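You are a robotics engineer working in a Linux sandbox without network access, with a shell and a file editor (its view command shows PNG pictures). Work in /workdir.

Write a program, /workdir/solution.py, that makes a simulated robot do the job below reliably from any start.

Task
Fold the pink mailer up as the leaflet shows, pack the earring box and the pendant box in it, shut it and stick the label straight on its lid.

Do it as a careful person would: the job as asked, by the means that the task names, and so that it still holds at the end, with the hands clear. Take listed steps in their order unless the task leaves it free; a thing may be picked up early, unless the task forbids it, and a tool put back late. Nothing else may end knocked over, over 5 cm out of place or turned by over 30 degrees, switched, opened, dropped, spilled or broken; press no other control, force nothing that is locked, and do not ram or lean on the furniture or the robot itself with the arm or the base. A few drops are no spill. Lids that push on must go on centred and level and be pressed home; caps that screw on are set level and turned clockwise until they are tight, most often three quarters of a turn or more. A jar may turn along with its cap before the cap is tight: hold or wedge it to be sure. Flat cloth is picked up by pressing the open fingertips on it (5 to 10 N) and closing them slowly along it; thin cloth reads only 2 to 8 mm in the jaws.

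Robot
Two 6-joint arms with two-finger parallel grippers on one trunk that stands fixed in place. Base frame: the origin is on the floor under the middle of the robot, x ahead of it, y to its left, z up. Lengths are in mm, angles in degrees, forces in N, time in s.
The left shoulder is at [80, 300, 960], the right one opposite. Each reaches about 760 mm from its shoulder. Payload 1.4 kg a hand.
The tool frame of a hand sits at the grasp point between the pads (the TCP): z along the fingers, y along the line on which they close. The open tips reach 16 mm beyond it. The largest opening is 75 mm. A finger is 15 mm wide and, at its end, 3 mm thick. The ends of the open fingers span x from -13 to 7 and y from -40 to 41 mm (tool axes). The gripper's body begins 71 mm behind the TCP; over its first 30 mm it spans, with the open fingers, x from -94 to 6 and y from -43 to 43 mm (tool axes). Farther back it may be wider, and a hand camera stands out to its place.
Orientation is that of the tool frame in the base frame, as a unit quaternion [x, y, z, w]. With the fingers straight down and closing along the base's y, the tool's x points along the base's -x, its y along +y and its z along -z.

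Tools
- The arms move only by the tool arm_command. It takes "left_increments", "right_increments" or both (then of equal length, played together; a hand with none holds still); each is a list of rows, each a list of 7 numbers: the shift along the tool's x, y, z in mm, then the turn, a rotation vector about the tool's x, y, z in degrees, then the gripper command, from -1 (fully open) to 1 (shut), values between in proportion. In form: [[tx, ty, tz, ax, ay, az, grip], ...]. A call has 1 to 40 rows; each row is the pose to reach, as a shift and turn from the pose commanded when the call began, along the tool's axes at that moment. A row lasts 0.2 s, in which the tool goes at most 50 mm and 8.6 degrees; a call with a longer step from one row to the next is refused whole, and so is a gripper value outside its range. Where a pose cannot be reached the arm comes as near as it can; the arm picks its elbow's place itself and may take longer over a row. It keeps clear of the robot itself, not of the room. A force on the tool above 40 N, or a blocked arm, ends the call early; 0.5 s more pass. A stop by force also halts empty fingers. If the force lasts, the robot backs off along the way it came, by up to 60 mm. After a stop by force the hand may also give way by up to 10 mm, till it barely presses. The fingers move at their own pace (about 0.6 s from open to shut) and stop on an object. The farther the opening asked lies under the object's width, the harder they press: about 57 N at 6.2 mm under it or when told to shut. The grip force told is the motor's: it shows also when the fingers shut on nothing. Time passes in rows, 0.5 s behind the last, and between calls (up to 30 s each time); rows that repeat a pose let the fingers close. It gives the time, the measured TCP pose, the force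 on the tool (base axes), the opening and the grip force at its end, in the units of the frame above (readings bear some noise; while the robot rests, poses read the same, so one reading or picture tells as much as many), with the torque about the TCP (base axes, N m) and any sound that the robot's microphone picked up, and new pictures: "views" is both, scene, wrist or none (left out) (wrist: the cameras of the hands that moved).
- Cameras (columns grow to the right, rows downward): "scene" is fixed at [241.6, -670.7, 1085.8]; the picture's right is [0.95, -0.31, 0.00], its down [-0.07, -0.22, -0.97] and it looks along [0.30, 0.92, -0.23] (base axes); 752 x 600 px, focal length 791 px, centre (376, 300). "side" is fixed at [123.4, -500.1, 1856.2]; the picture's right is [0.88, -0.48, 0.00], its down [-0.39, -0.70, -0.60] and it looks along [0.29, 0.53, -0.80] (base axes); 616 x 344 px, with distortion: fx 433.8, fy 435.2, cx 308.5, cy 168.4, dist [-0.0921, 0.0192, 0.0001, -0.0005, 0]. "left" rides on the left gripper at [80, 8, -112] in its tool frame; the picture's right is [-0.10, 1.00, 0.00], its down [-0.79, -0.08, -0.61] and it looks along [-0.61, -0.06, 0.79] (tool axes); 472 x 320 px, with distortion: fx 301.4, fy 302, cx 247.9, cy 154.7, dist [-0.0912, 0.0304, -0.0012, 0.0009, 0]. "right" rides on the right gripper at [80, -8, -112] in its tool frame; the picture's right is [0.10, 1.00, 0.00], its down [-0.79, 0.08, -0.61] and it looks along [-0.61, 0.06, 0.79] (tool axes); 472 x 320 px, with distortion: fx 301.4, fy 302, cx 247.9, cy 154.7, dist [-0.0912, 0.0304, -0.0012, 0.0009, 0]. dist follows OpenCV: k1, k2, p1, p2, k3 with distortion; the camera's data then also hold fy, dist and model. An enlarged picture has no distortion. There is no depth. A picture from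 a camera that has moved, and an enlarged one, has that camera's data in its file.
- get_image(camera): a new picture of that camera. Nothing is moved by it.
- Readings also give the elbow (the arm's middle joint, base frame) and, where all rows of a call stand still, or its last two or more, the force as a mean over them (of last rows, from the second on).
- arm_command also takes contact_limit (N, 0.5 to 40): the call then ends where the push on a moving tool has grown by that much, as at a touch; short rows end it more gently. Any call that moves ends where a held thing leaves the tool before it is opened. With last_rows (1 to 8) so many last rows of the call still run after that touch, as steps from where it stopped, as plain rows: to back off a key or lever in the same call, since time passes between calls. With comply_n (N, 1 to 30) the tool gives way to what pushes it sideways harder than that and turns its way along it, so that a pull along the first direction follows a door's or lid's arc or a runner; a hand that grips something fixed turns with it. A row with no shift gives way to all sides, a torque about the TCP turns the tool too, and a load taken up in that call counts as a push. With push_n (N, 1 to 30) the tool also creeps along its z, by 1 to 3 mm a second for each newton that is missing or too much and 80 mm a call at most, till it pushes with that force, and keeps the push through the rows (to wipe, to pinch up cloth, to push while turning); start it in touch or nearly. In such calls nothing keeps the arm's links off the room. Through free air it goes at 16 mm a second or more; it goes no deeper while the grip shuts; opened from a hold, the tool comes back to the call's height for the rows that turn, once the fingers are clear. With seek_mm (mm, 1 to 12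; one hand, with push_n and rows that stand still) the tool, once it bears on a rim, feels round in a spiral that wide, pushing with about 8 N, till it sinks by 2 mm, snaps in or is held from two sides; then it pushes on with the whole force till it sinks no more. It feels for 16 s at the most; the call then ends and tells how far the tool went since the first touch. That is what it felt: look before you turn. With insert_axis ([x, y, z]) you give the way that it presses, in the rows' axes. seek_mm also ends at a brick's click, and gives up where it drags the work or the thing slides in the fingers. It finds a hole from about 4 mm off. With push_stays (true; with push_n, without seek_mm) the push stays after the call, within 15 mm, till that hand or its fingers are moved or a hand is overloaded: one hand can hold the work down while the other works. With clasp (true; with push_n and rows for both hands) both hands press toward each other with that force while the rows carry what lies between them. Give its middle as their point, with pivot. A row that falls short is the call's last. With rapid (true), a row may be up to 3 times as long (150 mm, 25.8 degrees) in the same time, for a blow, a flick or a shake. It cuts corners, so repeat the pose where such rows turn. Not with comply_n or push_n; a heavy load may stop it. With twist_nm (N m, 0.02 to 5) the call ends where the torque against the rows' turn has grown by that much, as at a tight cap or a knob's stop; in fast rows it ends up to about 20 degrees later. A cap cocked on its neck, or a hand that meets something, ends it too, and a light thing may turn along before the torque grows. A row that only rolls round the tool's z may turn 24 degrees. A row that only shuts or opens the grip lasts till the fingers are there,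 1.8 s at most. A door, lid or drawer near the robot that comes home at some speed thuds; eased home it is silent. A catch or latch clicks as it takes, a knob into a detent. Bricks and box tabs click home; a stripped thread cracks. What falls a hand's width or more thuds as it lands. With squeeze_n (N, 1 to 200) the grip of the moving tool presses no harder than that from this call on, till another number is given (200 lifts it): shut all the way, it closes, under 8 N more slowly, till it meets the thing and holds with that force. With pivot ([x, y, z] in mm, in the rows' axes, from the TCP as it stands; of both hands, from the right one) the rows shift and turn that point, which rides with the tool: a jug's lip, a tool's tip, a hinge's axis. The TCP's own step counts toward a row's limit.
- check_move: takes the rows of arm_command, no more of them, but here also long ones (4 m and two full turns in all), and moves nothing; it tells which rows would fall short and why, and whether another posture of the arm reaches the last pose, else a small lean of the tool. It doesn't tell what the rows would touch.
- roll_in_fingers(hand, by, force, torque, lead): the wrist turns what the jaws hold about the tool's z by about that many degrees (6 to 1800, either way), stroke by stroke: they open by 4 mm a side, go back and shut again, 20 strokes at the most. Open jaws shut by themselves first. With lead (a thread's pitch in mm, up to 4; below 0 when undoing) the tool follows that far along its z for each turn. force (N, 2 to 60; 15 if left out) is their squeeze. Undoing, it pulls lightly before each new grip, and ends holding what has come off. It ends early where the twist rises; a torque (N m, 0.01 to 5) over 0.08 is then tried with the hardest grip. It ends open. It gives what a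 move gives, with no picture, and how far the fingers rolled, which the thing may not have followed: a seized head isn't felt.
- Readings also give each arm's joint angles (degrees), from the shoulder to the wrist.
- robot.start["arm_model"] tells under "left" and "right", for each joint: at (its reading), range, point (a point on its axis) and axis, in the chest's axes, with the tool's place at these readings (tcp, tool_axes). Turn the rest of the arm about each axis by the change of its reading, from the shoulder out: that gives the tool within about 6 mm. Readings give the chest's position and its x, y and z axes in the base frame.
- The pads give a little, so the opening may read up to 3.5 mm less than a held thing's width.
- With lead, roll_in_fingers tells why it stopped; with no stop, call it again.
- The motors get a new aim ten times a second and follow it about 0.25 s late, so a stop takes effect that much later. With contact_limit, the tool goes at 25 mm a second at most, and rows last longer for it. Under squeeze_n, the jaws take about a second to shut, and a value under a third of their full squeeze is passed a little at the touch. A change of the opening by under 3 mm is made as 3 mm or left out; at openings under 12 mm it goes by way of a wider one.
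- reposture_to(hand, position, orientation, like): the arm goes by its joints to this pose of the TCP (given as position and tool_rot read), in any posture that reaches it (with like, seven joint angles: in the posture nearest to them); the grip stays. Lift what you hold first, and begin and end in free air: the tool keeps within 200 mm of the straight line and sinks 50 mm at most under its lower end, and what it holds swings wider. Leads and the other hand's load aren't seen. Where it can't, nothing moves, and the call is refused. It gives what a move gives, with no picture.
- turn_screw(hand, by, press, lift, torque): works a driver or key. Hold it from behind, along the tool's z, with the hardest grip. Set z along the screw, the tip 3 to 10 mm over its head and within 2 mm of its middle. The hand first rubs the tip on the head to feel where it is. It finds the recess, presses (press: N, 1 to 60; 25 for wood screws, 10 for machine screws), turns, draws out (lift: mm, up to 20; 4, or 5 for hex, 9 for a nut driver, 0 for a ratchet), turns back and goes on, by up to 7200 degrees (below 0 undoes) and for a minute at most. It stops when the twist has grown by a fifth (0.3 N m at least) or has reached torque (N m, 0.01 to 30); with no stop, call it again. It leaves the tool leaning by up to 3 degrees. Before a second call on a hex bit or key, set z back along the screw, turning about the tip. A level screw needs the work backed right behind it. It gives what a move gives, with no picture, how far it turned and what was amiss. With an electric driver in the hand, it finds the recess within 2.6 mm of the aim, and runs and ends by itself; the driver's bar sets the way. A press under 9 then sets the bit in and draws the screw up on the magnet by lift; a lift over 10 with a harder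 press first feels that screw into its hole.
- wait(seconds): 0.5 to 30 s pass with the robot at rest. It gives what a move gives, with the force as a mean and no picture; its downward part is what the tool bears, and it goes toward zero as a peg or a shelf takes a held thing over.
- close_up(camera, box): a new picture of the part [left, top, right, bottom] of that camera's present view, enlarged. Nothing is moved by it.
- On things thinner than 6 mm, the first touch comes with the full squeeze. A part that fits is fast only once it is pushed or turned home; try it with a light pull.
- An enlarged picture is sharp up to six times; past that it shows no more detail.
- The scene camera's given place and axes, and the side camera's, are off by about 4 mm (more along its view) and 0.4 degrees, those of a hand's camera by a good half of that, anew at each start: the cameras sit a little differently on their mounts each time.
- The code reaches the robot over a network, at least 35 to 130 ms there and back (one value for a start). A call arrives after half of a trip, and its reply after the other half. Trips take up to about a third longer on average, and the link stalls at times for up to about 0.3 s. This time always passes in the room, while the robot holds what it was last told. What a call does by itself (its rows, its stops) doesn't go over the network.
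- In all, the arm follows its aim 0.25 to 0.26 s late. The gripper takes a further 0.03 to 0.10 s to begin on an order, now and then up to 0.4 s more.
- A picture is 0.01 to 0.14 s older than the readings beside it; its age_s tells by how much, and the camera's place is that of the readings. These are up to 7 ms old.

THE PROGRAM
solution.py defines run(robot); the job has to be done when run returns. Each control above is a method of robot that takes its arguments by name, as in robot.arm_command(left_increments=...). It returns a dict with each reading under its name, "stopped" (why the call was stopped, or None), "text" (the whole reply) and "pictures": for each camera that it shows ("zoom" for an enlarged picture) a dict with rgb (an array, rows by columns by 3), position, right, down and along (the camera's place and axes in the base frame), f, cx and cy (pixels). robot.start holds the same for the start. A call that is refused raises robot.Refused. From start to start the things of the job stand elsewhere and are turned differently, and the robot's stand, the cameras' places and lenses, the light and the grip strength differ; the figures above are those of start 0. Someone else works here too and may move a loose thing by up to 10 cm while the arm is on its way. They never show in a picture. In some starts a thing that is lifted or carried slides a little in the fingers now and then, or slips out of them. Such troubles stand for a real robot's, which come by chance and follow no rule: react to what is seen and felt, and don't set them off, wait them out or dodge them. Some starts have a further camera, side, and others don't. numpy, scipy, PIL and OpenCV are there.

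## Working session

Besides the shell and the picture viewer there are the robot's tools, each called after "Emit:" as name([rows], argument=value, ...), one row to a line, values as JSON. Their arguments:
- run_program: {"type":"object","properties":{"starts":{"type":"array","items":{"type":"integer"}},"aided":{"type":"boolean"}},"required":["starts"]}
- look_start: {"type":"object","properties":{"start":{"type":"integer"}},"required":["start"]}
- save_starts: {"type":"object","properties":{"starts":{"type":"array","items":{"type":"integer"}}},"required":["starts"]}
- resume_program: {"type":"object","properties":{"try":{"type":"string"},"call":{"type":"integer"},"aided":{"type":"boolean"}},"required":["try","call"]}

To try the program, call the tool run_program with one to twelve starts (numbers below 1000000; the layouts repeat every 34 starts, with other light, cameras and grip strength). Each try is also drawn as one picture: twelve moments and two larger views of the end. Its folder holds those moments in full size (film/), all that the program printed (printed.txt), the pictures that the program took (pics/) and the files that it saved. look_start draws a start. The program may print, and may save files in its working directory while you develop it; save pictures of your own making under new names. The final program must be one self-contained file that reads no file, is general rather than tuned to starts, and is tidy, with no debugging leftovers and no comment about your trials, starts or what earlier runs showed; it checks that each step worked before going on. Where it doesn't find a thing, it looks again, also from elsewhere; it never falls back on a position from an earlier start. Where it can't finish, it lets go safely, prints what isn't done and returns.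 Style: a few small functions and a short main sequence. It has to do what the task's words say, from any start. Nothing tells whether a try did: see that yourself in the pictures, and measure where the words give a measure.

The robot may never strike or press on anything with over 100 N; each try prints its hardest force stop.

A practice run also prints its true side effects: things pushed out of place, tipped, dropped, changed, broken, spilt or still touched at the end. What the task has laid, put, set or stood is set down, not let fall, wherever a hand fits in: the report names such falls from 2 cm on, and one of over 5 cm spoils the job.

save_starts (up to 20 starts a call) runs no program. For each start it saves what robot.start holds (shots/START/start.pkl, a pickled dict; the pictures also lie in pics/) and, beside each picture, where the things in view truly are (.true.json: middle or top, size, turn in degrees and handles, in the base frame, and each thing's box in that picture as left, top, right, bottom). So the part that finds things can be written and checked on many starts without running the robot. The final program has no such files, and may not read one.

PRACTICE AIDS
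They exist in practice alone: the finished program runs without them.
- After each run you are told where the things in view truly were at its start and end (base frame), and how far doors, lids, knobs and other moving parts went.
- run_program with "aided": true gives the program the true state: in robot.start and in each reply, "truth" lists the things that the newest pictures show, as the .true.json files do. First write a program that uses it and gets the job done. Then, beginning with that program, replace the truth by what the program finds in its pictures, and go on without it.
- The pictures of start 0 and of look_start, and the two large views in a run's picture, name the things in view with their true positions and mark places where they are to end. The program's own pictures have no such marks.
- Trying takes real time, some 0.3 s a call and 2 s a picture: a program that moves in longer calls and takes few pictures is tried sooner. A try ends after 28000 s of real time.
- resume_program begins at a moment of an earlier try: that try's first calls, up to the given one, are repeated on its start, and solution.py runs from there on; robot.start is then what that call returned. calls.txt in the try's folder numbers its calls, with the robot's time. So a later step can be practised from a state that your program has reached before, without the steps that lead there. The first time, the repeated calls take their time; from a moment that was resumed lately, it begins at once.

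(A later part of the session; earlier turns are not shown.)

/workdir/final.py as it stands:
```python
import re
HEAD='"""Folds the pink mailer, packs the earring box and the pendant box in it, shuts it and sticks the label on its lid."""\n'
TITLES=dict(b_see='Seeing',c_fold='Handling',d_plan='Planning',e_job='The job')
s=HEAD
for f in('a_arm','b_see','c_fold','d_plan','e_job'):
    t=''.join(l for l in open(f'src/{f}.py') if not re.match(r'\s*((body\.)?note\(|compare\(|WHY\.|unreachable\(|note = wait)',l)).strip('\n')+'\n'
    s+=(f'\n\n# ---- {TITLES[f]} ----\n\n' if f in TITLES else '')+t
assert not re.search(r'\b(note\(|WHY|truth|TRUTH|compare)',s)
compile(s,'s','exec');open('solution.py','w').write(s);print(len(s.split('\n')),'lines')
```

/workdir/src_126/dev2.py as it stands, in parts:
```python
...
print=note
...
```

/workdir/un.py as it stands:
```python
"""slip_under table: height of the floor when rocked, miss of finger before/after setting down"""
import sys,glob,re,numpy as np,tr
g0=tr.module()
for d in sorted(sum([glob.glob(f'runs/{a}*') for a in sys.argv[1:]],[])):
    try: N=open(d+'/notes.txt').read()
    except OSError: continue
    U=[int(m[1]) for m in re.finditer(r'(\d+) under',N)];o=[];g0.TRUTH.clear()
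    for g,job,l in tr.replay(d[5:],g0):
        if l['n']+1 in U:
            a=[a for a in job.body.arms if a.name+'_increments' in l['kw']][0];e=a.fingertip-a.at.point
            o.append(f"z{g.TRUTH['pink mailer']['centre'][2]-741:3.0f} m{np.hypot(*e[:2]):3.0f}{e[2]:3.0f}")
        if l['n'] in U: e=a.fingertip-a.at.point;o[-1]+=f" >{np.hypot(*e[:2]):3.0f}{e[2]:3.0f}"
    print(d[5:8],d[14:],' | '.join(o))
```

View /workdir/v/a.png

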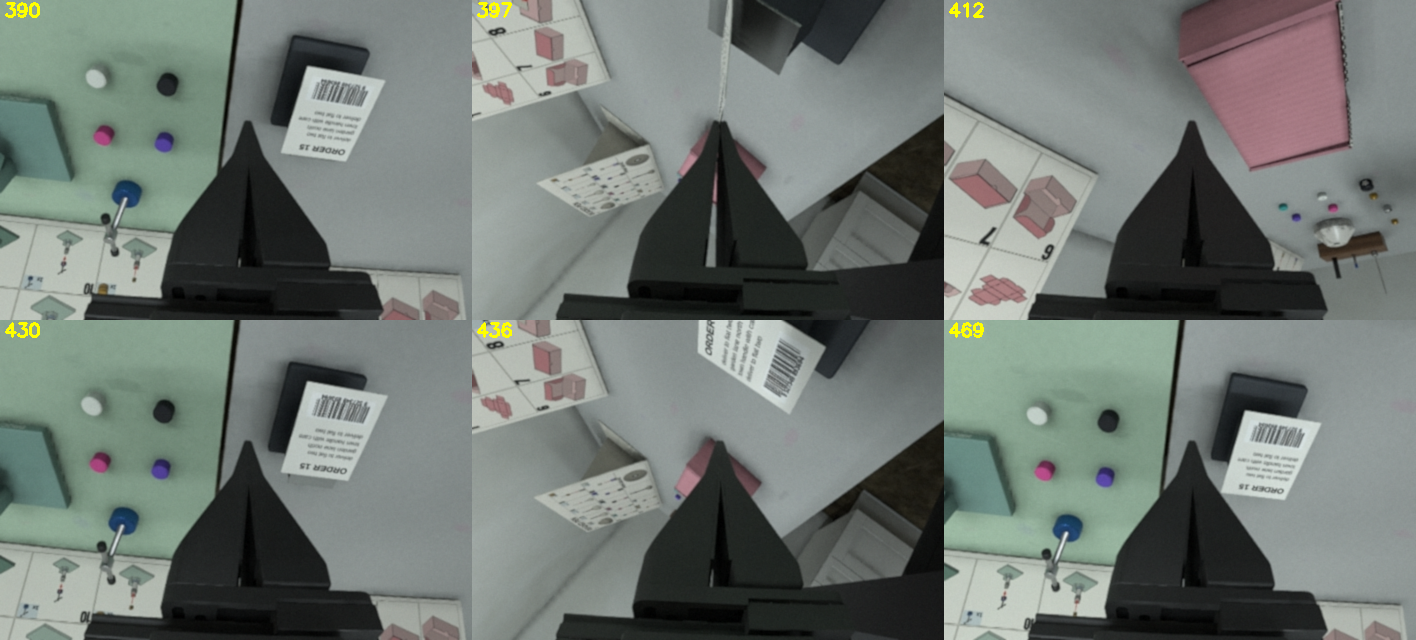

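```bash
cd /workdir && python - <<'EOF'
L=[l.split() for l in open('runs/126_start319/calls.txt') if l[0].isdigit()]
print(' '.join(('\n%s PIC'%l[0] if l[3]=='get_image' else '%.1f'%(float(l[1])-float(p[1]))) for p,l in zip(L[-110:],L[-109:])))
EOF
python ns.py 125 267:340 | cut -c1-1200
```

```text
2.4 2.7 2.3 1.8 2.4 2.5 4.6 3.8 
344 PIC 
345 PIC 
346 PIC 7.5 
348 PIC 6.9 1.9 2.6 1.4 2.4 2.7 
355 PIC 5.1 2.3 3.8 6.0 2.6 4.9 2.8 1.4 7.6 7.0 6.6 2.1 4.8 
369 PIC 3.6 1.8 1.6 3.1 2.6 1.6 4.2 3.3 4.2 
379 PIC 
380 PIC 
381 PIC 4.3 
383 PIC 3.7 3.8 
386 PIC 6.9 2.0 6.3 3.0 2.8 
392 PIC 5.1 2.3 4.0 6.0 2.6 4.9 2.6 1.4 7.4 7.0 6.6 2.1 4.8 
406 PIC 3.6 2.2 1.5 3.2 2.2 1.5 4.2 3.4 4.1 
416 PIC 
417 PIC 
418 PIC 4.3 
420 PIC 3.6 3.8 
423 PIC 6.8 2.0 2.5 3.0 2.8 
429 PIC 5.1 2.3 3.9 6.0 2.4 4.7 2.4 1.4 7.5 6.8 6.6 2.2 4.8 
443 PIC 3.7
== 125_start267 351 shut the lid 0.00 [-1] | 355 (6, 60) [0.6 0.9 34.4] B91 Lid8 Tk51 | 356 (16, 76) [-0.7 0.1 36.1] Lid16 Tk72 | 357 (20, 96) [2.5 0.4 46.4] Tk100 | 358 (23, 109) [1.6 1.2 46.3] Tk117 | 359 held 1.4 Lid12 Tk123 M477,69,-68 | 360 (38, 111) [8. 1.6 49.1] Lid23 | 361 (49, 114) [7.8 2.3 45.4] Lid35 | 364 (72, 114) [13.1 2.8 28.3] Lid70 M478,67,-62 | 365 tucked 4.3 Lid87 Tk93 | 366 shut Lid91 Tk88 | Tk~81/88 | 374 stick the label on 0.00 [] | 381 peeled 0.2 | 382 fit labe 0 6 | 396 fit labe 200 42 | 397 label seen False [0. 0. -0.] | 397 label [3. 1.1 -0.] z799.0 | 397 stick the label on: the pictures do not show it done | 408 label [3. 1.1 -0.] z799.0 | 410 fit labe 200 37 | 411 label seen False [0. 0. 0.] | 411 label [3. 1.1 -0.] z799.0 | 411 stick the label on 0.00 [] | 413 fit labe 0 9 | 413 fit labe 178 59 | 430 fit labe 200 31 | 430 stick the label on: the label is neither in its place nor on its stand | 441 label [3. 1.1 -0.] z799.0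 | 443 fit labe 200 27 | 444 label seen True [5.3 -1.6 -2.2] | 444 label [3. 1.1 -0.] z799.0 | 444 DONE
```

```bash
cd /workdir && python final.py && cp solution.py final_130.py && rm -rf src_130 && cp -r src src_130; python un.py 2>&1 | tail -3
```

```text
1538 lines
```

Emit:
run_program(starts=[326,327,328,329,330,331,332,333,334,335,336,337])

```text
start 326: the program ran to its end; ended at 1045 s after 394 calls; force stops 0; side effects: none; picture: runs/130_start326/film.png
truly, at the start (base frame, mm): pink mailer middle [470.0, -91.0, 741.0], turned -108.0 degrees; earring box middle [510.0, 180.0, 749.0], turned 92.0 degrees; pink mailer inside top [474.0, -92.0, 742.0], turned -108.0 degrees; pendant box middle [641.0, 80.0, 749.0], turned -117.0 degrees; label middle [522.0, -400.0, 802.0], turned -92.0 degrees; pink mailer right front ear middle [364.0, -162.0, 741.0], turned to -0.0 degrees (shut 90.0, open 0.0); pink mailer right wall top middle [425.0, -225.0, 741.0], turned to -0.0 degrees (shut 90.0, open 0.0); pink mailer right inner wall middle [416.0, -254.0, 741.0], turned to -0.0 degrees (shut 90.0, open 0.0); pink mailer right outer wall middle [435.0, -195.0, 741.0], turned to -0.0 degrees (shut 90.0, open 0.0); brass spacer bead middle [475.0, 490.0, 744.0], turned -90.0 degrees; pen finial middle [475.0, 400.0, 747.0], turned -90.0 degrees; pink mailer front wall middle [395.0, -66.0, 741.0], turned to 0.0 degrees (shut 90.0, open 0.0); pink mailer right back ear middle [512.0, -211.0, 741.0], turned to 0.0 degrees (shut 90.0, open 0.0); brass spacer bead middle [485.0, 330.0, 744.0], turned -90.0 degrees; ink refill middle [585.0, 570.0, 777.0], turned -90.0 degrees; pink mailer back wall middle [546.0, -116.0, 741.0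], turned to -0.0 degrees (shut 90.0, open 0.0)
truly, at the end (base frame, mm): pink mailer middle [410.0, 4.0, 741.0], turned -99.0 degrees; earring box middle [418.0, 40.0, 751.0], turned -11.0 degrees; pink mailer inside top [414.0, 4.0, 742.0], turned -99.0 degrees; pendant box middle [403.0, -28.0, 751.0], turned -102.0 degrees; label middle [410.0, -20.0, 798.0], turned -99.0 degrees; pink mailer right wall top middle [398.0, -73.0, 799.0], turned to 88.4 degrees (shut 90.0, open 0.0); pink mailer left wall top middle [422.0, 82.0, 799.0], turned to 88.0 degrees (shut 90.0, open 0.0); pink mailer right front ear middle [369.0, -69.0, 769.0], turned to 89.4 degrees (shut 90.0, open 0.0); pink mailer right outer wall middle [398.0, -76.0, 770.0], turned to 89.5 degrees (shut 90.0, open 0.0); pink mailer left front ear middle [393.0, 86.0, 769.0], turned to 89.4 degrees (shut 90.0, open 0.0); daisy clay bead middle [485.0, 270.0, 748.0], turned -90.0 degrees; pink mailer right inner wall middle [398.0, -71.0, 771.0], turned to 90.9 degrees (shut 90.0, open 0.0); pink mailer right lid wing middle [399.0, -67.0, 775.0], turned to 90.6 degrees (shut 90.0, open 0.0); pink mailer right back ear middle [426.0, -78.0, 768.0], turned to 89.5 degrees (shut 90.0, open 0.0); pink mailer left outer wall middle [422.0, 84.0, 770.0], turned to 89.5 degrees (shut 90.0, open 0.0); pink mailer left lid wing middle [421.0, 76.0, 775.0], turned to 89.0 degrees (shut 90.0, open 0.0)
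truly, parts that move: pink mailer right front ear turns from 90 (shut) to 0 (open) degrees: -0 at the start, -75.6 to 172.1 on the way, 89.4 at the end; pink mailer right wall top turns from 90 (shut) to 0 (open) degrees: -0 at the start, -0 to 102.4 on the way, 88.4 at the end; pink mailer right inner wall turns from 90 (shut) to 0 (open) degrees: -0 at the start, -0 to 104.1 on the way, 90.9 at the end; pink mailer right outer wall turns from 90 (shut) to 0 (open) degrees: -0 at the start, -1 to 90.4 on the way, 89.5 at the end; pink mailer front wall turns from 90 (shut) to 0 (open) degrees: 0 at the start, 0 to 163.1 on the way, 89.4 at the end; pink mailer right back ear turns from 90 (shut) to 0 (open) degrees: 0 at the start, 0 to 172 on the way, 89.5 at the end; pink mailer back wall turns from 90 (shut) to 0 (open) degrees: -0 at the start, -1.3 to 91.9 on the way, 90.9 at the end; pink mailer left front ear turns from 90 (shut) to 0 (open) degrees: -0 at the start, -75.6 to 172.1 on the way, 89.4 at the end
crease a back ear: the ear slipped off the fingertip
The mailer is folded, packed, shut and labelled.

start 327: the program ran to its end; ended at 901 s after 356 calls; force stops 0; side effects: none; picture: runs/130_start327/film.png
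truly, at the start (base frame, mm): pink mailer middle [347.0, 28.0, 741.0], turned -65.0 degrees; earring box middle [546.0, 319.0, 749.0], turned 11.0 degrees; pink mailer inside top [351.0, 30.0, 742.0], turned -65.0 degrees; pendant box middle [308.0, 329.0, 749.0], turned -29.0 degrees; label middle [499.0, -162.0, 802.0], turned -113.0 degrees; pink mailer left inner wall middle [276.0, 185.0, 741.0], turned to -0.0 degrees (shut 90.0, open 0.0); pink mailer front wall middle [275.0, -5.0, 741.0], turned to 0.0 degrees (shut 90.0, open 0.0); pink mailer left wall top middle [289.0, 157.0, 741.0], turned to -0.0 degrees (shut 90.0, open 0.0); pink mailer left back ear middle [377.0, 152.0, 741.0], turned to 0.0 degrees (shut 90.0, open 0.0); pink mailer right front ear middle [318.0, -96.0, 741.0], turned to -0.0 degrees (shut 90.0, open 0.0); pink mailer left outer wall middle [302.0, 128.0, 741.0], turned to -0.0 degrees (shut 90.0, open 0.0); pink mailer left lid wing middle [454.0, 180.0, 741.0], turned to 0.0 degrees (shut 90.0, open 0.0); daisy clay bead middle [385.0, 420.0, 748.0], turned -90.0 degrees; pink mailer left front ear middle [234.0, 87.0, 741.0], turned to -0.0 degrees (shut 90.0, open 0.0); pink mailer right outer wall middle [393.0, -72.0, 741.0], turned to -0.0 degrees (shut 90.0, open 0.0); pink mailer right wall top middle [406.0, -100.0, 741.0], turned to -0.0 degrees (shut 90.0, open 0.0)
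truly, at the end (base frame, mm): pink mailer middle [372.0, 17.0, 741.0], turned -93.0 degrees; earring box middle [369.0, 54.0, 751.0], turned -92.0 degrees; pink mailer inside top [376.0, 17.0, 742.0], turned -93.0 degrees; pendant box middle [368.0, -11.0, 751.0], turned -96.0 degrees; label middle [368.0, -9.0, 798.0], turned -93.0 degrees; pink mailer right wall top middle [368.0, -61.0, 799.0], turned to 88.9 degrees (shut 90.0, open 0.0); pink mailer left wall top middle [376.0, 96.0, 799.0], turned to 89.5 degrees (shut 90.0, open 0.0); pink mailer left front ear middle [347.0, 97.0, 769.0], turned to 89.4 degrees (shut 90.0, open 0.0); pink mailer right outer wall middle [368.0, -64.0, 770.0], turned to 89.5 degrees (shut 90.0, open 0.0); pink mailer left outer wall middle [376.0, 98.0, 770.0], turned to 89.5 degrees (shut 90.0, open 0.0); pink mailer right inner wall middle [368.0, -58.0, 771.0], turned to 90.4 degrees (shut 90.0, open 0.0); pink mailer right lid wing middle [368.0, -55.0, 775.0], turned to 90.8 degrees (shut 90.0, open 0.0); pink mailer left lid wing middle [376.0, 90.0, 775.0], turned to 89.0 degrees (shut 90.0, open 0.0); pink mailer left inner wall middle [376.0, 93.0, 771.0], turned to 89.8 degrees (shut 90.0, open 0.0); black clay slug middle [385.0, -370.0, 747.0], turned -90.0 degrees; daisy clay bead middle [385.0, 420.0, 748.0], turned -90.0 degrees
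truly, parts that move: pink mailer left inner wall turns from 90 (shut) to 0 (open) degrees: -0 at the start, -0 to 104.8 on the way, 89.8 at the end; pink mailer front wall turns from 90 (shut) to 0 (open) degrees: 0 at the start, 0 to 163.9 on the way, 89.4 at the end; pink mailer left wall top turns from 90 (shut) to 0 (open) degrees: -0 at the start, -0 to 103 on the way, 89.5 at the end; pink mailer left back ear turns from 90 (shut) to 0 (open) degrees: 0 at the start, -0.8 to 172 on the way, 89.5 at the end; pink mailer right front ear turns from 90 (shut) to 0 (open) degrees: -0 at the start, -78.5 to 172.1 on the way, 89.5 at the end; pink mailer left outer wall turns from 90 (shut) to 0 (open) degrees: -0 at the start, -1.6 to 90.4 on the way, 89.5 at the end; pink mailer left lid wing turns from 90 (shut) to 0 (open) degrees: 0 at the start, 0 to 172.1 on the way, 89 at the end; pink mailer left front ear turns from 90 (shut) to 0 (open) degrees: -0 at the start, -78.5 to 172.1 on the way, 89.4 at the end
The mailer is folded, packed, shut and labelled.

start 328: the program ran to its end; ended at 997 s after 382 calls; force stops 0; side effects: none; picture: runs/130_start328/film.png
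truly, at the start (base frame, mm): pink mailer middle [457.0, 38.0, 741.0], turned -114.0 degrees; earring box middle [399.0, 332.0, 749.0], turned 50.0 degrees; pink mailer inside top [461.0, 36.0, 742.0], turned -114.0 degrees; pendant box middle [689.0, 155.0, 749.0], turned 10.0 degrees; label middle [646.0, -229.0, 802.0], turned -114.0 degrees; pink mailer left front ear middle [426.0, 161.0, 741.0], turned to -0.0 degrees (shut 90.0, open 0.0); pink mailer right inner wall middle [388.0, -120.0, 741.0], turned to -0.0 degrees (shut 90.0, open 0.0); pink mailer right wall top middle [400.0, -92.0, 741.0], turned to -0.0 degrees (shut 90.0, open 0.0); pink mailer right front ear middle [345.0, -23.0, 741.0], turned to -0.0 degrees (shut 90.0, open 0.0); pink mailer front wall middle [384.0, 70.0, 741.0], turned to 0.0 degrees (shut 90.0, open 0.0); pink mailer right outer wall middle [413.0, -63.0, 741.0], turned to -0.0 degrees (shut 90.0, open 0.0); pink mailer left outer wall middle [501.0, 138.0, 741.0], turned to -0.0 degrees (shut 90.0, open 0.0); pink mailer left wall top middle [514.0, 167.0, 741.0], turned to -0.0 degrees (shut 90.0, open 0.0); pink mailer left inner wall middle [526.0, 195.0, 741.0], turned to -0.0 degrees (shut 90.0, open 0.0); pink mailer right back ear middle [488.0, -86.0, 741.0], turned to 0.0 degrees (shut 90.0, open 0.0); pink mailer left back ear middle [569.0, 98.0, 741.0], turned to 0.0 degrees (shut 90.0, open 0.0)
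truly, at the end (base frame, mm): pink mailer middle [399.0, -13.0, 741.0], turned -96.0 degrees; earring box middle [403.0, 20.0, 751.0], turned 83.0 degrees; pink mailer inside top [403.0, -14.0, 742.0], turned -96.0 degrees; pendant box middle [393.0, -43.0, 751.0], turned 83.0 degrees; label middle [399.0, -37.0, 798.0], turned -96.0 degrees; pink mailer right wall top middle [390.0, -92.0, 799.0], turned to 89.0 degrees (shut 90.0, open 0.0); pink mailer left wall top middle [408.0, 65.0, 799.0], turned to 88.7 degrees (shut 90.0, open 0.0); pink mailer left front ear middle [379.0, 68.0, 769.0], turned to 89.4 degrees (shut 90.0, open 0.0); pink mailer right front ear middle [362.0, -88.0, 769.0], turned to 89.4 degrees (shut 90.0, open 0.0); pink mailer right outer wall middle [390.0, -94.0, 770.0], turned to 89.5 degrees (shut 90.0, open 0.0); pink mailer right inner wall middle [391.0, -89.0, 771.0], turned to 90.3 degrees (shut 90.0, open 0.0); pink mailer right lid wing middle [391.0, -85.0, 775.0], turned to 91.0 degrees (shut 90.0, open 0.0); pink mailer left outer wall middle [409.0, 67.0, 770.0], turned to 89.5 degrees (shut 90.0, open 0.0); pink mailer left lid wing middle [408.0, 59.0, 775.0], turned to 89.0 degrees (shut 90.0, open 0.0); pink mailer left inner wall middle [408.0, 62.0, 771.0], turned to 90.6 degrees (shut 90.0, open 0.0); pink mailer right back ear middle [419.0, -95.0, 768.0], turned to 89.5 degrees (shut 90.0, open 0.0)
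truly, parts that move: pink mailer left front ear turns from 90 (shut) to 0 (open) degrees: -0 at the start, -76.9 to 172.1 on the way, 89.4 at the end; pink mailer right inner wall turns from 90 (shut) to 0 (open) degrees: -0 at the start, -0 to 104.5 on the way, 90.3 at the end; pink mailer right wall top turns from 90 (shut) to 0 (open) degrees: -0 at the start, -0 to 102.8 on the way, 89 at the end; pink mailer right front ear turns from 90 (shut) to 0 (open) degrees: -0 at the start, -76.9 to 172.1 on the way, 89.4 at the end; pink mailer front wall turns from 90 (shut) to 0 (open) degrees: 0 at the start, 0 to 163.4 on the way, 89.4 at the end; pink mailer right outer wall turns from 90 (shut) to 0 (open) degrees: -0 at the start, -1.3 to 90.4 on the way, 89.5 at the end; pink mailer left outer wall turns from 90 (shut) to 0 (open) degrees: -0 at the start, -0 to 90.4 on the way, 89.5 at the end; pink mailer left wall top turns from 90 (shut) to 0 (open) degrees: -0 at the start, -0 to 100.9 on the way, 88.7 at the end
crease a back ear: the ear slipped off the fingertip
The mailer is folded, packed, shut and labelled.

start 329: the program ran to its end; ended at 1028 s after 386 calls; force stops 0; side effects: none; picture: runs/130_start329/film.png
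truly, at the start (base frame, mm): pink mailer middle [297.0, -32.0, 741.0], turned -77.0 degrees; earring box middle [383.0, 261.0, 749.0], turned -177.0 degrees; pink mailer inside top [301.0, -31.0, 742.0], turned -77.0 degrees; pendant box middle [493.0, 202.0, 749.0], turned 30.0 degrees; label middle [532.0, -274.0, 802.0], turned -51.0 degrees; pink mailer right wall top middle [329.0, -169.0, 741.0], turned to -0.0 degrees (shut 90.0, open 0.0); pink mailer right outer wall middle [322.0, -139.0, 741.0], turned to -0.0 degrees (shut 90.0, open 0.0); pink mailer right inner wall middle [336.0, -199.0, 741.0], turned to -0.0 degrees (shut 90.0, open 0.0); pink mailer right back ear middle [396.0, -112.0, 741.0], turned to 0.0 degrees (shut 90.0, open 0.0); pink mailer right front ear middle [244.0, -148.0, 741.0], turned to -0.0 degrees (shut 90.0, open 0.0); pink mailer right lid wing middle [474.0, -86.0, 741.0], turned to 0.0 degrees (shut 90.0, open 0.0); pink mailer back wall middle [375.0, -13.0, 741.0], turned to -0.0 degrees (shut 90.0, open 0.0); pink mailer left wall top middle [264.0, 106.0, 741.0], turned to -0.0 degrees (shut 90.0, open 0.0); pink mailer left outer wall middle [272.0, 75.0, 741.0], turned to -0.0 degrees (shut 90.0, open 0.0); pink mailer left inner wall middle [257.0, 136.0, 741.0], turned to -0.0 degrees (shut 90.0, open 0.0); pink mailer front wall middle [219.0, -50.0, 741.0], turned to 0.0 degrees (shut 90.0, open 0.0)
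truly, at the end (base frame, mm): pink mailer middle [394.0, -23.0, 741.0], turned -74.0 degrees; earring box middle [385.0, 12.0, 751.0], turned 105.0 degrees; pink mailer inside top [398.0, -22.0, 742.0], turned -74.0 degrees; pendant box middle [401.0, -51.0, 751.0], turned 103.0 degrees; label middle [400.0, -44.0, 798.0], turned -74.0 degrees; pink mailer left wall top middle [373.0, 53.0, 799.0], turned to 89.1 degrees (shut 90.0, open 0.0); daisy clay bead middle [335.0, 370.0, 748.0], turned -90.0 degrees; pink mailer left outer wall middle [372.0, 55.0, 770.0], turned to 89.5 degrees (shut 90.0, open 0.0); pink mailer right front ear middle [388.0, -107.0, 769.0], turned to 89.4 degrees (shut 90.0, open 0.0); pink mailer right wall top middle [416.0, -99.0, 799.0], turned to 89.5 degrees (shut 90.0, open 0.0); pink mailer left front ear middle [345.0, 45.0, 769.0], turned to 89.4 degrees (shut 90.0, open 0.0); pink mailer left inner wall middle [373.0, 50.0, 771.0], turned to 90.2 degrees (shut 90.0, open 0.0); pink mailer left lid wing middle [374.0, 46.0, 775.0], turned to 90.8 degrees (shut 90.0, open 0.0); pink mailer left back ear middle [400.0, 60.0, 768.0], turned to 89.5 degrees (shut 90.0, open 0.0); pink mailer right outer wall middle [416.0, -101.0, 770.0], turned to 89.5 degrees (shut 90.0, open 0.0); white clay bead middle [405.0, 370.0, 745.0], turned -90.0 degrees
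truly, parts that move: pink mailer right wall top turns from 90 (shut) to 0 (open) degrees: -0 at the start, -0.1 to 103.2 on the way, 89.5 at the end; pink mailer right outer wall turns from 90 (shut) to 0 (open) degrees: -0 at the start, -0.1 to 90.4 on the way, 89.5 at the end; pink mailer right inner wall turns from 90 (shut) to 0 (open) degrees: -0 at the start, -0.1 to 105.1 on the way, 89.8 at the end; pink mailer right back ear turns from 90 (shut) to 0 (open) degrees: 0 at the start, 0 to 172 on the way, 89.5 at the end; pink mailer right front ear turns from 90 (shut) to 0 (open) degrees: -0 at the start, -76.8 to 172.1 on the way, 89.4 at the end; pink mailer right lid wing turns from 90 (shut) to 0 (open) degrees: 0 at the start, 0 to 172.1 on the way, 89 at the end; pink mailer back wall turns from 90 (shut) to 0 (open) degrees: -0 at the start, -1 to 91.6 on the way, 90.9 at the end; pink mailer left wall top turns from 90 (shut) to 0 (open) degrees: -0 at the start, -0 to 103.2 on the way, 89.1 at the end
The mailer is folded, packed, shut and labelled.

start 330: the program ran to its end; ended at 1067 s after 418 calls; force stops 0; side effects: none; picture: runs/130_start330/film.png
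truly, at the start (base frame, mm): pink mailer middle [486.0, -43.0, 741.0], turned 42.0 degrees; earring box middle [556.0, 199.0, 749.0], turned 174.0 degrees; pink mailer inside top [483.0, -40.0, 742.0], turned 42.0 degrees; pendant box middle [409.0, 251.0, 749.0], turned -147.0 degrees; label middle [465.0, -301.0, 802.0], turned -50.0 degrees; pink mailer tuck flap middle [330.0, 132.0, 741.0], turned to -0.0 degrees (shut 90.0, open 0.0); pink mailer left back ear middle [359.0, -51.0, 741.0], turned to 0.0 degrees (shut 90.0, open 0.0); pink mailer left inner wall middle [358.0, -157.0, 741.0], turned to -0.0 degrees (shut 90.0, open 0.0); pink mailer left wall top middle [381.0, -137.0, 741.0], turned to -0.0 degrees (shut 90.0, open 0.0); pink mailer left outer wall middle [404.0, -116.0, 741.0], turned to -0.0 degrees (shut 90.0, open 0.0); pink mailer right lid wing middle [449.0, 139.0, 741.0], turned to 0.0 degrees (shut 90.0, open 0.0); pink mailer left lid wing middle [309.0, 14.0, 741.0], turned to 0.0 degrees (shut 90.0, open 0.0); pink mailer lid middle [380.0, 76.0, 741.0], turned to -0.0 degrees (shut 90.0, open 0.0); daisy clay bead middle [335.0, 320.0, 748.0], turned -90.0 degrees; white clay bead middle [405.0, 320.0, 745.0], turned -90.0 degrees; pink mailer back wall middle [433.0, 17.0, 741.0], turned to -0.0 degrees (shut 90.0, open 0.0)
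truly, at the end (base frame, mm): pink mailer middle [402.0, -34.0, 741.0], turned -80.0 degrees; earring box middle [398.0, 3.0, 751.0], turned 100.0 degrees; pink mailer inside top [406.0, -34.0, 742.0], turned -80.0 degrees; pendant box middle [403.0, -62.0, 751.0], turned -86.0 degrees; label middle [405.0, -58.0, 798.0], turned -80.0 degrees; daisy clay bead middle [335.0, 320.0, 748.0], turned -90.0 degrees; pink mailer left wall top middle [388.0, 43.0, 799.0], turned to 88.0 degrees (shut 90.0, open 0.0); label stand middle [466.0, -299.0, 771.0], turned -50.0 degrees; white clay bead middle [405.0, 320.0, 745.0], turned -90.0 degrees; pink mailer right wall top middle [416.0, -112.0, 799.0], turned to 88.4 degrees (shut 90.0, open 0.0); pink mailer right front ear middle [387.0, -117.0, 769.0], turned to 89.4 degrees (shut 90.0, open 0.0); pink mailer left front ear middle [359.0, 38.0, 769.0], turned to 89.4 degrees (shut 90.0, open 0.0); pink mailer left outer wall middle [387.0, 45.0, 770.0], turned to 89.5 degrees (shut 90.0, open 0.0); pink mailer left inner wall middle [388.0, 40.0, 771.0], turned to 91.3 degrees (shut 90.0, open 0.0); pink mailer left lid wing middle [389.0, 37.0, 775.0], turned to 90.8 degrees (shut 90.0, open 0.0); pink mailer left back ear middle [416.0, 48.0, 768.0], turned to 89.5 degrees (shut 90.0, open 0.0)
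truly, parts that move: pink mailer tuck flap turns from 90 (shut) to 0 (open) degrees: -0 at the start, -0.1 to 128.1 on the way, 88.2 at the end; pink mailer left back ear turns from 90 (shut) to 0 (open) degrees: 0 at the start, 0 to 172 on the way, 89.5 at the end; pink mailer left inner wall turns from 90 (shut) to 0 (open) degrees: -0 at the start, -0 to 103.4 on the way, 91.3 at the end; pink mailer left wall top turns from 90 (shut) to 0 (open) degrees: -0 at the start, -0 to 101.2 on the way, 88 at the end; pink mailer left outer wall turns from 90 (shut) to 0 (open) degrees: -0 at the start, -0.1 to 90.4 on the way, 89.5 at the end; pink mailer right lid wing turns from 90 (shut) to 0 (open) degrees: 0 at the start, 0 to 172.1 on the way, 89 at the end; pink mailer left lid wing turns from 90 (shut) to 0 (open) degrees: 0 at the start, 0 to 172.1 on the way, 90.8 at the end; pink mailer lid turns from 90 (shut) to 0 (open) degrees: -0 at the start, -33.3 to 91.4 on the way, 91.4 at the end
The mailer is folded, packed, shut and labelled.

start 331: the program ran to its end; ended at 967 s after 377 calls; force stops 0; side effects: none; picture: runs/130_start331/film.png
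truly, at the start (base frame, mm): pink mailer middle [483.0, 71.0, 741.0], turned -99.0 degrees; earring box middle [491.0, 302.0, 750.0], turned -65.0 degrees; pink mailer inside top [487.0, 71.0, 742.0], turned -99.0 degrees; pendant box middle [603.0, 193.0, 750.0], turned -32.0 degrees; label middle [470.0, -285.0, 802.0], turned -112.0 degrees; pink mailer left front ear middle [421.0, 183.0, 741.0], turned to -0.0 degrees (shut 90.0, open 0.0); pink mailer front wall middle [405.0, 84.0, 741.0], turned to 0.0 degrees (shut 90.0, open 0.0); pink mailer left outer wall middle [500.0, 180.0, 741.0], turned to -0.0 degrees (shut 90.0, open 0.0); pink mailer left wall top middle [505.0, 211.0, 741.0], turned to -0.0 degrees (shut 90.0, open 0.0); pink mailer left inner wall middle [510.0, 241.0, 741.0], turned to -0.0 degrees (shut 90.0, open 0.0); daisy clay bead middle [485.0, 370.0, 748.0], turned -90.0 degrees; pink mailer right front ear middle [391.0, -16.0, 741.0], turned to -0.0 degrees (shut 90.0, open 0.0); pink mailer left back ear middle [576.0, 159.0, 741.0], turned to -0.0 degrees (shut 90.0, open 0.0); pink mailer right inner wall middle [457.0, -99.0, 741.0], turned to -0.0 degrees (shut 90.0, open 0.0); pink mailer right wall top middle [462.0, -68.0, 741.0], turned to -0.0 degrees (shut 90.0, open 0.0); pink mailer right outer wall middle [466.0, -37.0, 741.0], turned to -0.0 degrees (shut 90.0, open 0.0)
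truly, at the end (base frame, mm): pink mailer middle [406.0, 18.0, 741.0], turned -99.0 degrees; earring box middle [412.0, 53.0, 751.0], turned -7.0 degrees; pink mailer inside top [410.0, 17.0, 742.0], turned -99.0 degrees; pendant box middle [401.0, -10.0, 751.0], turned -102.0 degrees; label middle [403.0, -6.0, 798.0], turned -99.0 degrees; pink mailer right wall top middle [394.0, -60.0, 799.0], turned to 88.0 degrees (shut 90.0, open 0.0); pink mailer left wall top middle [418.0, 96.0, 799.0], turned to 88.9 degrees (shut 90.0, open 0.0); label stand middle [471.0, -286.0, 771.0], turned -112.0 degrees; pink mailer left front ear middle [389.0, 100.0, 769.0], turned to 89.4 degrees (shut 90.0, open 0.0); pink mailer right outer wall middle [394.0, -62.0, 770.0], turned to 89.5 degrees (shut 90.0, open 0.0); pink mailer right inner wall middle [394.0, -57.0, 771.0], turned to 91.3 degrees (shut 90.0, open 0.0); pink mailer right lid wing middle [395.0, -54.0, 775.0], turned to 90.2 degrees (shut 90.0, open 0.0); pink mailer left outer wall middle [418.0, 98.0, 770.0], turned to 89.5 degrees (shut 90.0, open 0.0); pink mailer left lid wing middle [417.0, 90.0, 775.0], turned to 89.0 degrees (shut 90.0, open 0.0); pink mailer left inner wall middle [417.0, 93.0, 771.0], turned to 90.4 degrees (shut 90.0, open 0.0); pink mailer right back ear middle [422.0, -64.0, 768.0], turned to 89.5 degrees (shut 90.0, open 0.0)
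truly, parts that move: pink mailer left front ear turns from 90 (shut) to 0 (open) degrees: -0 at the start, -75.6 to 172.1 on the way, 89.4 at the end; pink mailer front wall turns from 90 (shut) to 0 (open) degrees: 0 at the start, 0 to 162.9 on the way, 89.3 at the end; pink mailer left outer wall turns from 90 (shut) to 0 (open) degrees: -0 at the start, -0.3 to 90.4 on the way, 89.5 at the end; pink mailer left wall top turns from 90 (shut) to 0 (open) degrees: -0 at the start, -0 to 102.5 on the way, 88.9 at the end; pink mailer left inner wall turns from 90 (shut) to 0 (open) degrees: -0 at the start, -0 to 105.4 on the way, 90.4 at the end; pink mailer right front ear turns from 90 (shut) to 0 (open) degrees: -0 at the start, -75.6 to 172.1 on the way, 89.4 at the end; pink mailer left back ear turns from 90 (shut) to 0 (open) degrees: -0 at the start, -0.2 to 172 on the way, 89.5 at the end; pink mailer right inner wall turns from 90 (shut) to 0 (open) degrees: -0 at the start, -0 to 105.8 on the way, 91.3 at the end
The mailer is folded, packed, shut and labelled.

start 332: the program ran to its end; ended at 980 s after 374 calls; force stops 0; side effects: none; picture: runs/130_start332/film.png
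truly, at the start (base frame, mm): pink mailer middle [485.0, -81.0, 741.0], turned -76.0 degrees; earring box middle [471.0, 241.0, 749.0], turned -131.0 degrees; pink mailer inside top [489.0, -80.0, 742.0], turned -76.0 degrees; pendant box middle [616.0, 203.0, 749.0], turned -37.0 degrees; label middle [456.0, -356.0, 802.0], turned -87.0 degrees; pink mailer right front ear middle [432.0, -197.0, 741.0], turned to -0.0 degrees (shut 90.0, open 0.0); pink mailer front wall middle [407.0, -100.0, 741.0], turned to 0.0 degrees (shut 90.0, open 0.0); brass spacer bead middle [475.0, 540.0, 744.0], turned -90.0 degrees; pen finial middle [475.0, 450.0, 747.0], turned -90.0 degrees; pink mailer right outer wall middle [511.0, -188.0, 741.0], turned to -0.0 degrees (shut 90.0, open 0.0); pink mailer right wall top middle [518.0, -218.0, 741.0], turned to -0.0 degrees (shut 90.0, open 0.0); label stand middle [458.0, -356.0, 771.0], turned -87.0 degrees; pink mailer left front ear middle [385.0, -1.0, 741.0], turned to -0.0 degrees (shut 90.0, open 0.0); pink mailer right inner wall middle [525.0, -248.0, 741.0], turned to -0.0 degrees (shut 90.0, open 0.0); brass spacer bead middle [485.0, 380.0, 744.0], turned -90.0 degrees; pink mailer left outer wall middle [459.0, 26.0, 741.0], turned to -0.0 degrees (shut 90.0, open 0.0)
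truly, at the end (base frame, mm): pink mailer middle [416.0, -34.0, 741.0], turned -78.0 degrees; earring box middle [409.0, 3.0, 751.0], turned -77.0 degrees; pink mailer inside top [420.0, -33.0, 742.0], turned -78.0 degrees; pendant box middle [419.0, -64.0, 751.0], turned -81.0 degrees; label middle [424.0, -57.0, 798.0], turned -77.0 degrees; label stand middle [458.0, -356.0, 771.0], turned -87.0 degrees; pink mailer left wall top middle [400.0, 43.0, 799.0], turned to 89.9 degrees (shut 90.0, open 0.0); pink mailer right wall top middle [432.0, -111.0, 799.0], turned to 88.8 degrees (shut 90.0, open 0.0); pink mailer right front ear middle [404.0, -117.0, 769.0], turned to 89.4 degrees (shut 90.0, open 0.0); pink mailer left outer wall middle [399.0, 45.0, 770.0], turned to 89.5 degrees (shut 90.0, open 0.0); pink mailer left front ear middle [371.0, 37.0, 769.0], turned to 89.4 degrees (shut 90.0, open 0.0); pink mailer left inner wall middle [400.0, 40.0, 771.0], turned to 89.4 degrees (shut 90.0, open 0.0); pink mailer left lid wing middle [401.0, 37.0, 775.0], turned to 90.5 degrees (shut 90.0, open 0.0); pink mailer left back ear middle [427.0, 49.0, 768.0], turned to 89.5 degrees (shut 90.0, open 0.0); pink mailer right outer wall middle [433.0, -113.0, 770.0], turned to 89.5 degrees (shut 90.0, open 0.0); pink mailer right lid wing middle [431.0, -105.0, 775.0], turned to 89.0 degrees (shut 90.0, open 0.0)
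truly, parts that move: pink mailer right front ear turns from 90 (shut) to 0 (open) degrees: -0 at the start, -75.2 to 172.1 on the way, 89.4 at the end; pink mailer front wall turns from 90 (shut) to 0 (open) degrees: 0 at the start, 0 to 162.8 on the way, 89.4 at the end; pink mailer right outer wall turns from 90 (shut) to 0 (open) degrees: -0 at the start, -0.1 to 90.4 on the way, 89.5 at the end; pink mailer right wall top turns from 90 (shut) to 0 (open) degrees: -0 at the start, -0 to 103.1 on the way, 88.8 at the end; pink mailer left front ear turns from 90 (shut) to 0 (open) degrees: -0 at the start, -75.2 to 172.1 on the way, 89.4 at the end; pink mailer right inner wall turns from 90 (shut) to 0 (open) degrees: -0 at the start, -0 to 105.5 on the way, 90.4 at the end; pink mailer left outer wall turns from 90 (shut) to 0 (open) degrees: -0 at the start, -0.1 to 90.4 on the way, 89.5 at the end; pink mailer left inner wall turns from 90 (shut) to 0 (open) degrees: -0 at the start, -0 to 104.5 on the way, 89.4 at the end
The mailer is folded, packed, shut and labelled.

start 333: the program ran to its end; ended at 1004 s after 376 calls; force stops 0; side effects: none; picture: runs/130_start333/film.png
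truly, at the start (base frame, mm): pink mailer middle [403.0, 132.0, 741.0], turned -57.0 degrees; earring box middle [505.0, 365.0, 749.0], turned -135.0 degrees; pink mailer inside top [406.0, 134.0, 742.0], turned -57.0 degrees; pendant box middle [631.0, 223.0, 751.0], turned -27.0 degrees; label middle [577.0, -230.0, 802.0], turned -109.0 degrees; pink mailer right front ear middle [391.0, 5.0, 741.0], turned to -0.0 degrees (shut 90.0, open 0.0); pink mailer front wall middle [336.0, 89.0, 741.0], turned to 0.0 degrees (shut 90.0, open 0.0); pink mailer left front ear middle [283.0, 174.0, 741.0], turned to -0.0 degrees (shut 90.0, open 0.0); pink mailer left outer wall middle [343.0, 225.0, 741.0], turned to -0.0 degrees (shut 90.0, open 0.0); pink mailer left wall top middle [327.0, 251.0, 741.0], turned to -0.0 degrees (shut 90.0, open 0.0); pink mailer left inner wall middle [310.0, 277.0, 741.0], turned to -0.0 degrees (shut 90.0, open 0.0); pink mailer right outer wall middle [462.0, 39.0, 741.0], turned to 0.0 degrees (shut 90.0, open 0.0); pink mailer right wall top middle [479.0, 13.0, 741.0], turned to -0.0 degrees (shut 90.0, open 0.0); pink mailer left back ear middle [414.0, 259.0, 741.0], turned to 0.0 degrees (shut 90.0, open 0.0); pink mailer right inner wall middle [496.0, -13.0, 741.0], turned to -0.0 degrees (shut 90.0, open 0.0); pink mailer back wall middle [470.0, 175.0, 741.0], turned to -0.0 degrees (shut 90.0, open 0.0)
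truly, at the end (base frame, mm): pink mailer middle [390.0, -8.0, 741.0], turned -84.0 degrees; earring box middle [385.0, 32.0, 751.0], turned -83.0 degrees; pink mailer inside top [394.0, -7.0, 742.0], turned -84.0 degrees; pendant box middle [395.0, -38.0, 751.0], turned -86.0 degrees; label middle [391.0, -31.0, 798.0], turned -83.0 degrees; pink mailer left wall top middle [381.0, 70.0, 799.0], turned to 89.7 degrees (shut 90.0, open 0.0); pink mailer right wall top middle [398.0, -86.0, 799.0], turned to 88.4 degrees (shut 90.0, open 0.0); pink mailer right front ear middle [369.0, -89.0, 769.0], turned to 89.4 degrees (shut 90.0, open 0.0); pink mailer left front ear middle [352.0, 67.0, 769.0], turned to 89.5 degrees (shut 90.0, open 0.0); pink mailer left outer wall middle [381.0, 73.0, 770.0], turned to 89.5 degrees (shut 90.0, open 0.0); pink mailer left inner wall middle [381.0, 68.0, 771.0], turned to 89.6 degrees (shut 90.0, open 0.0); pink mailer left lid wing middle [382.0, 64.0, 775.0], turned to 90.5 degrees (shut 90.0, open 0.0); pink mailer right outer wall middle [399.0, -88.0, 770.0], turned to 89.5 degrees (shut 90.0, open 0.0); pink mailer right lid wing middle [398.0, -80.0, 775.0], turned to 89.0 degrees (shut 90.0, open 0.0); pink mailer right inner wall middle [398.0, -83.0, 771.0], turned to 90.8 degrees (shut 90.0, open 0.0); pink mailer left back ear middle [409.0, 73.0, 768.0], turned to 89.5 degrees (shut 90.0, open 0.0)
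truly, parts that move: pink mailer right front ear turns from 90 (shut) to 0 (open) degrees: -0 at the start, -76.1 to 172.1 on the way, 89.4 at the end; pink mailer front wall turns from 90 (shut) to 0 (open) degrees: 0 at the start, 0 to 163.1 on the way, 89.4 at the end; pink mailer left front ear turns from 90 (shut) to 0 (open) degrees: -0 at the start, -76.1 to 172.1 on the way, 89.5 at the end; pink mailer left outer wall turns from 90 (shut) to 0 (open) degrees: -0 at the start, -0.2 to 90.4 on the way, 89.5 at the end; pink mailer left wall top turns from 90 (shut) to 0 (open) degrees: -0 at the start, -0 to 102.9 on the way, 89.7 at the end; pink mailer left inner wall turns from 90 (shut) to 0 (open) degrees: -0 at the start, -0 to 102.6 on the way, 89.6 at the end; pink mailer right outer wall turns from 90 (shut) to 0 (open) degrees: 0 at the start, -0.3 to 90.4 on the way, 89.5 at the end; pink mailer right wall top turns from 90 (shut) to 0 (open) degrees: -0 at the start, -0 to 101.7 on the way, 88.4 at the end
The mailer is folded, packed, shut and labelled.

start 334: the program ran to its end; ended at 983 s after 375 calls; force stops 0; side effects: none; picture: runs/130_start334/film.png
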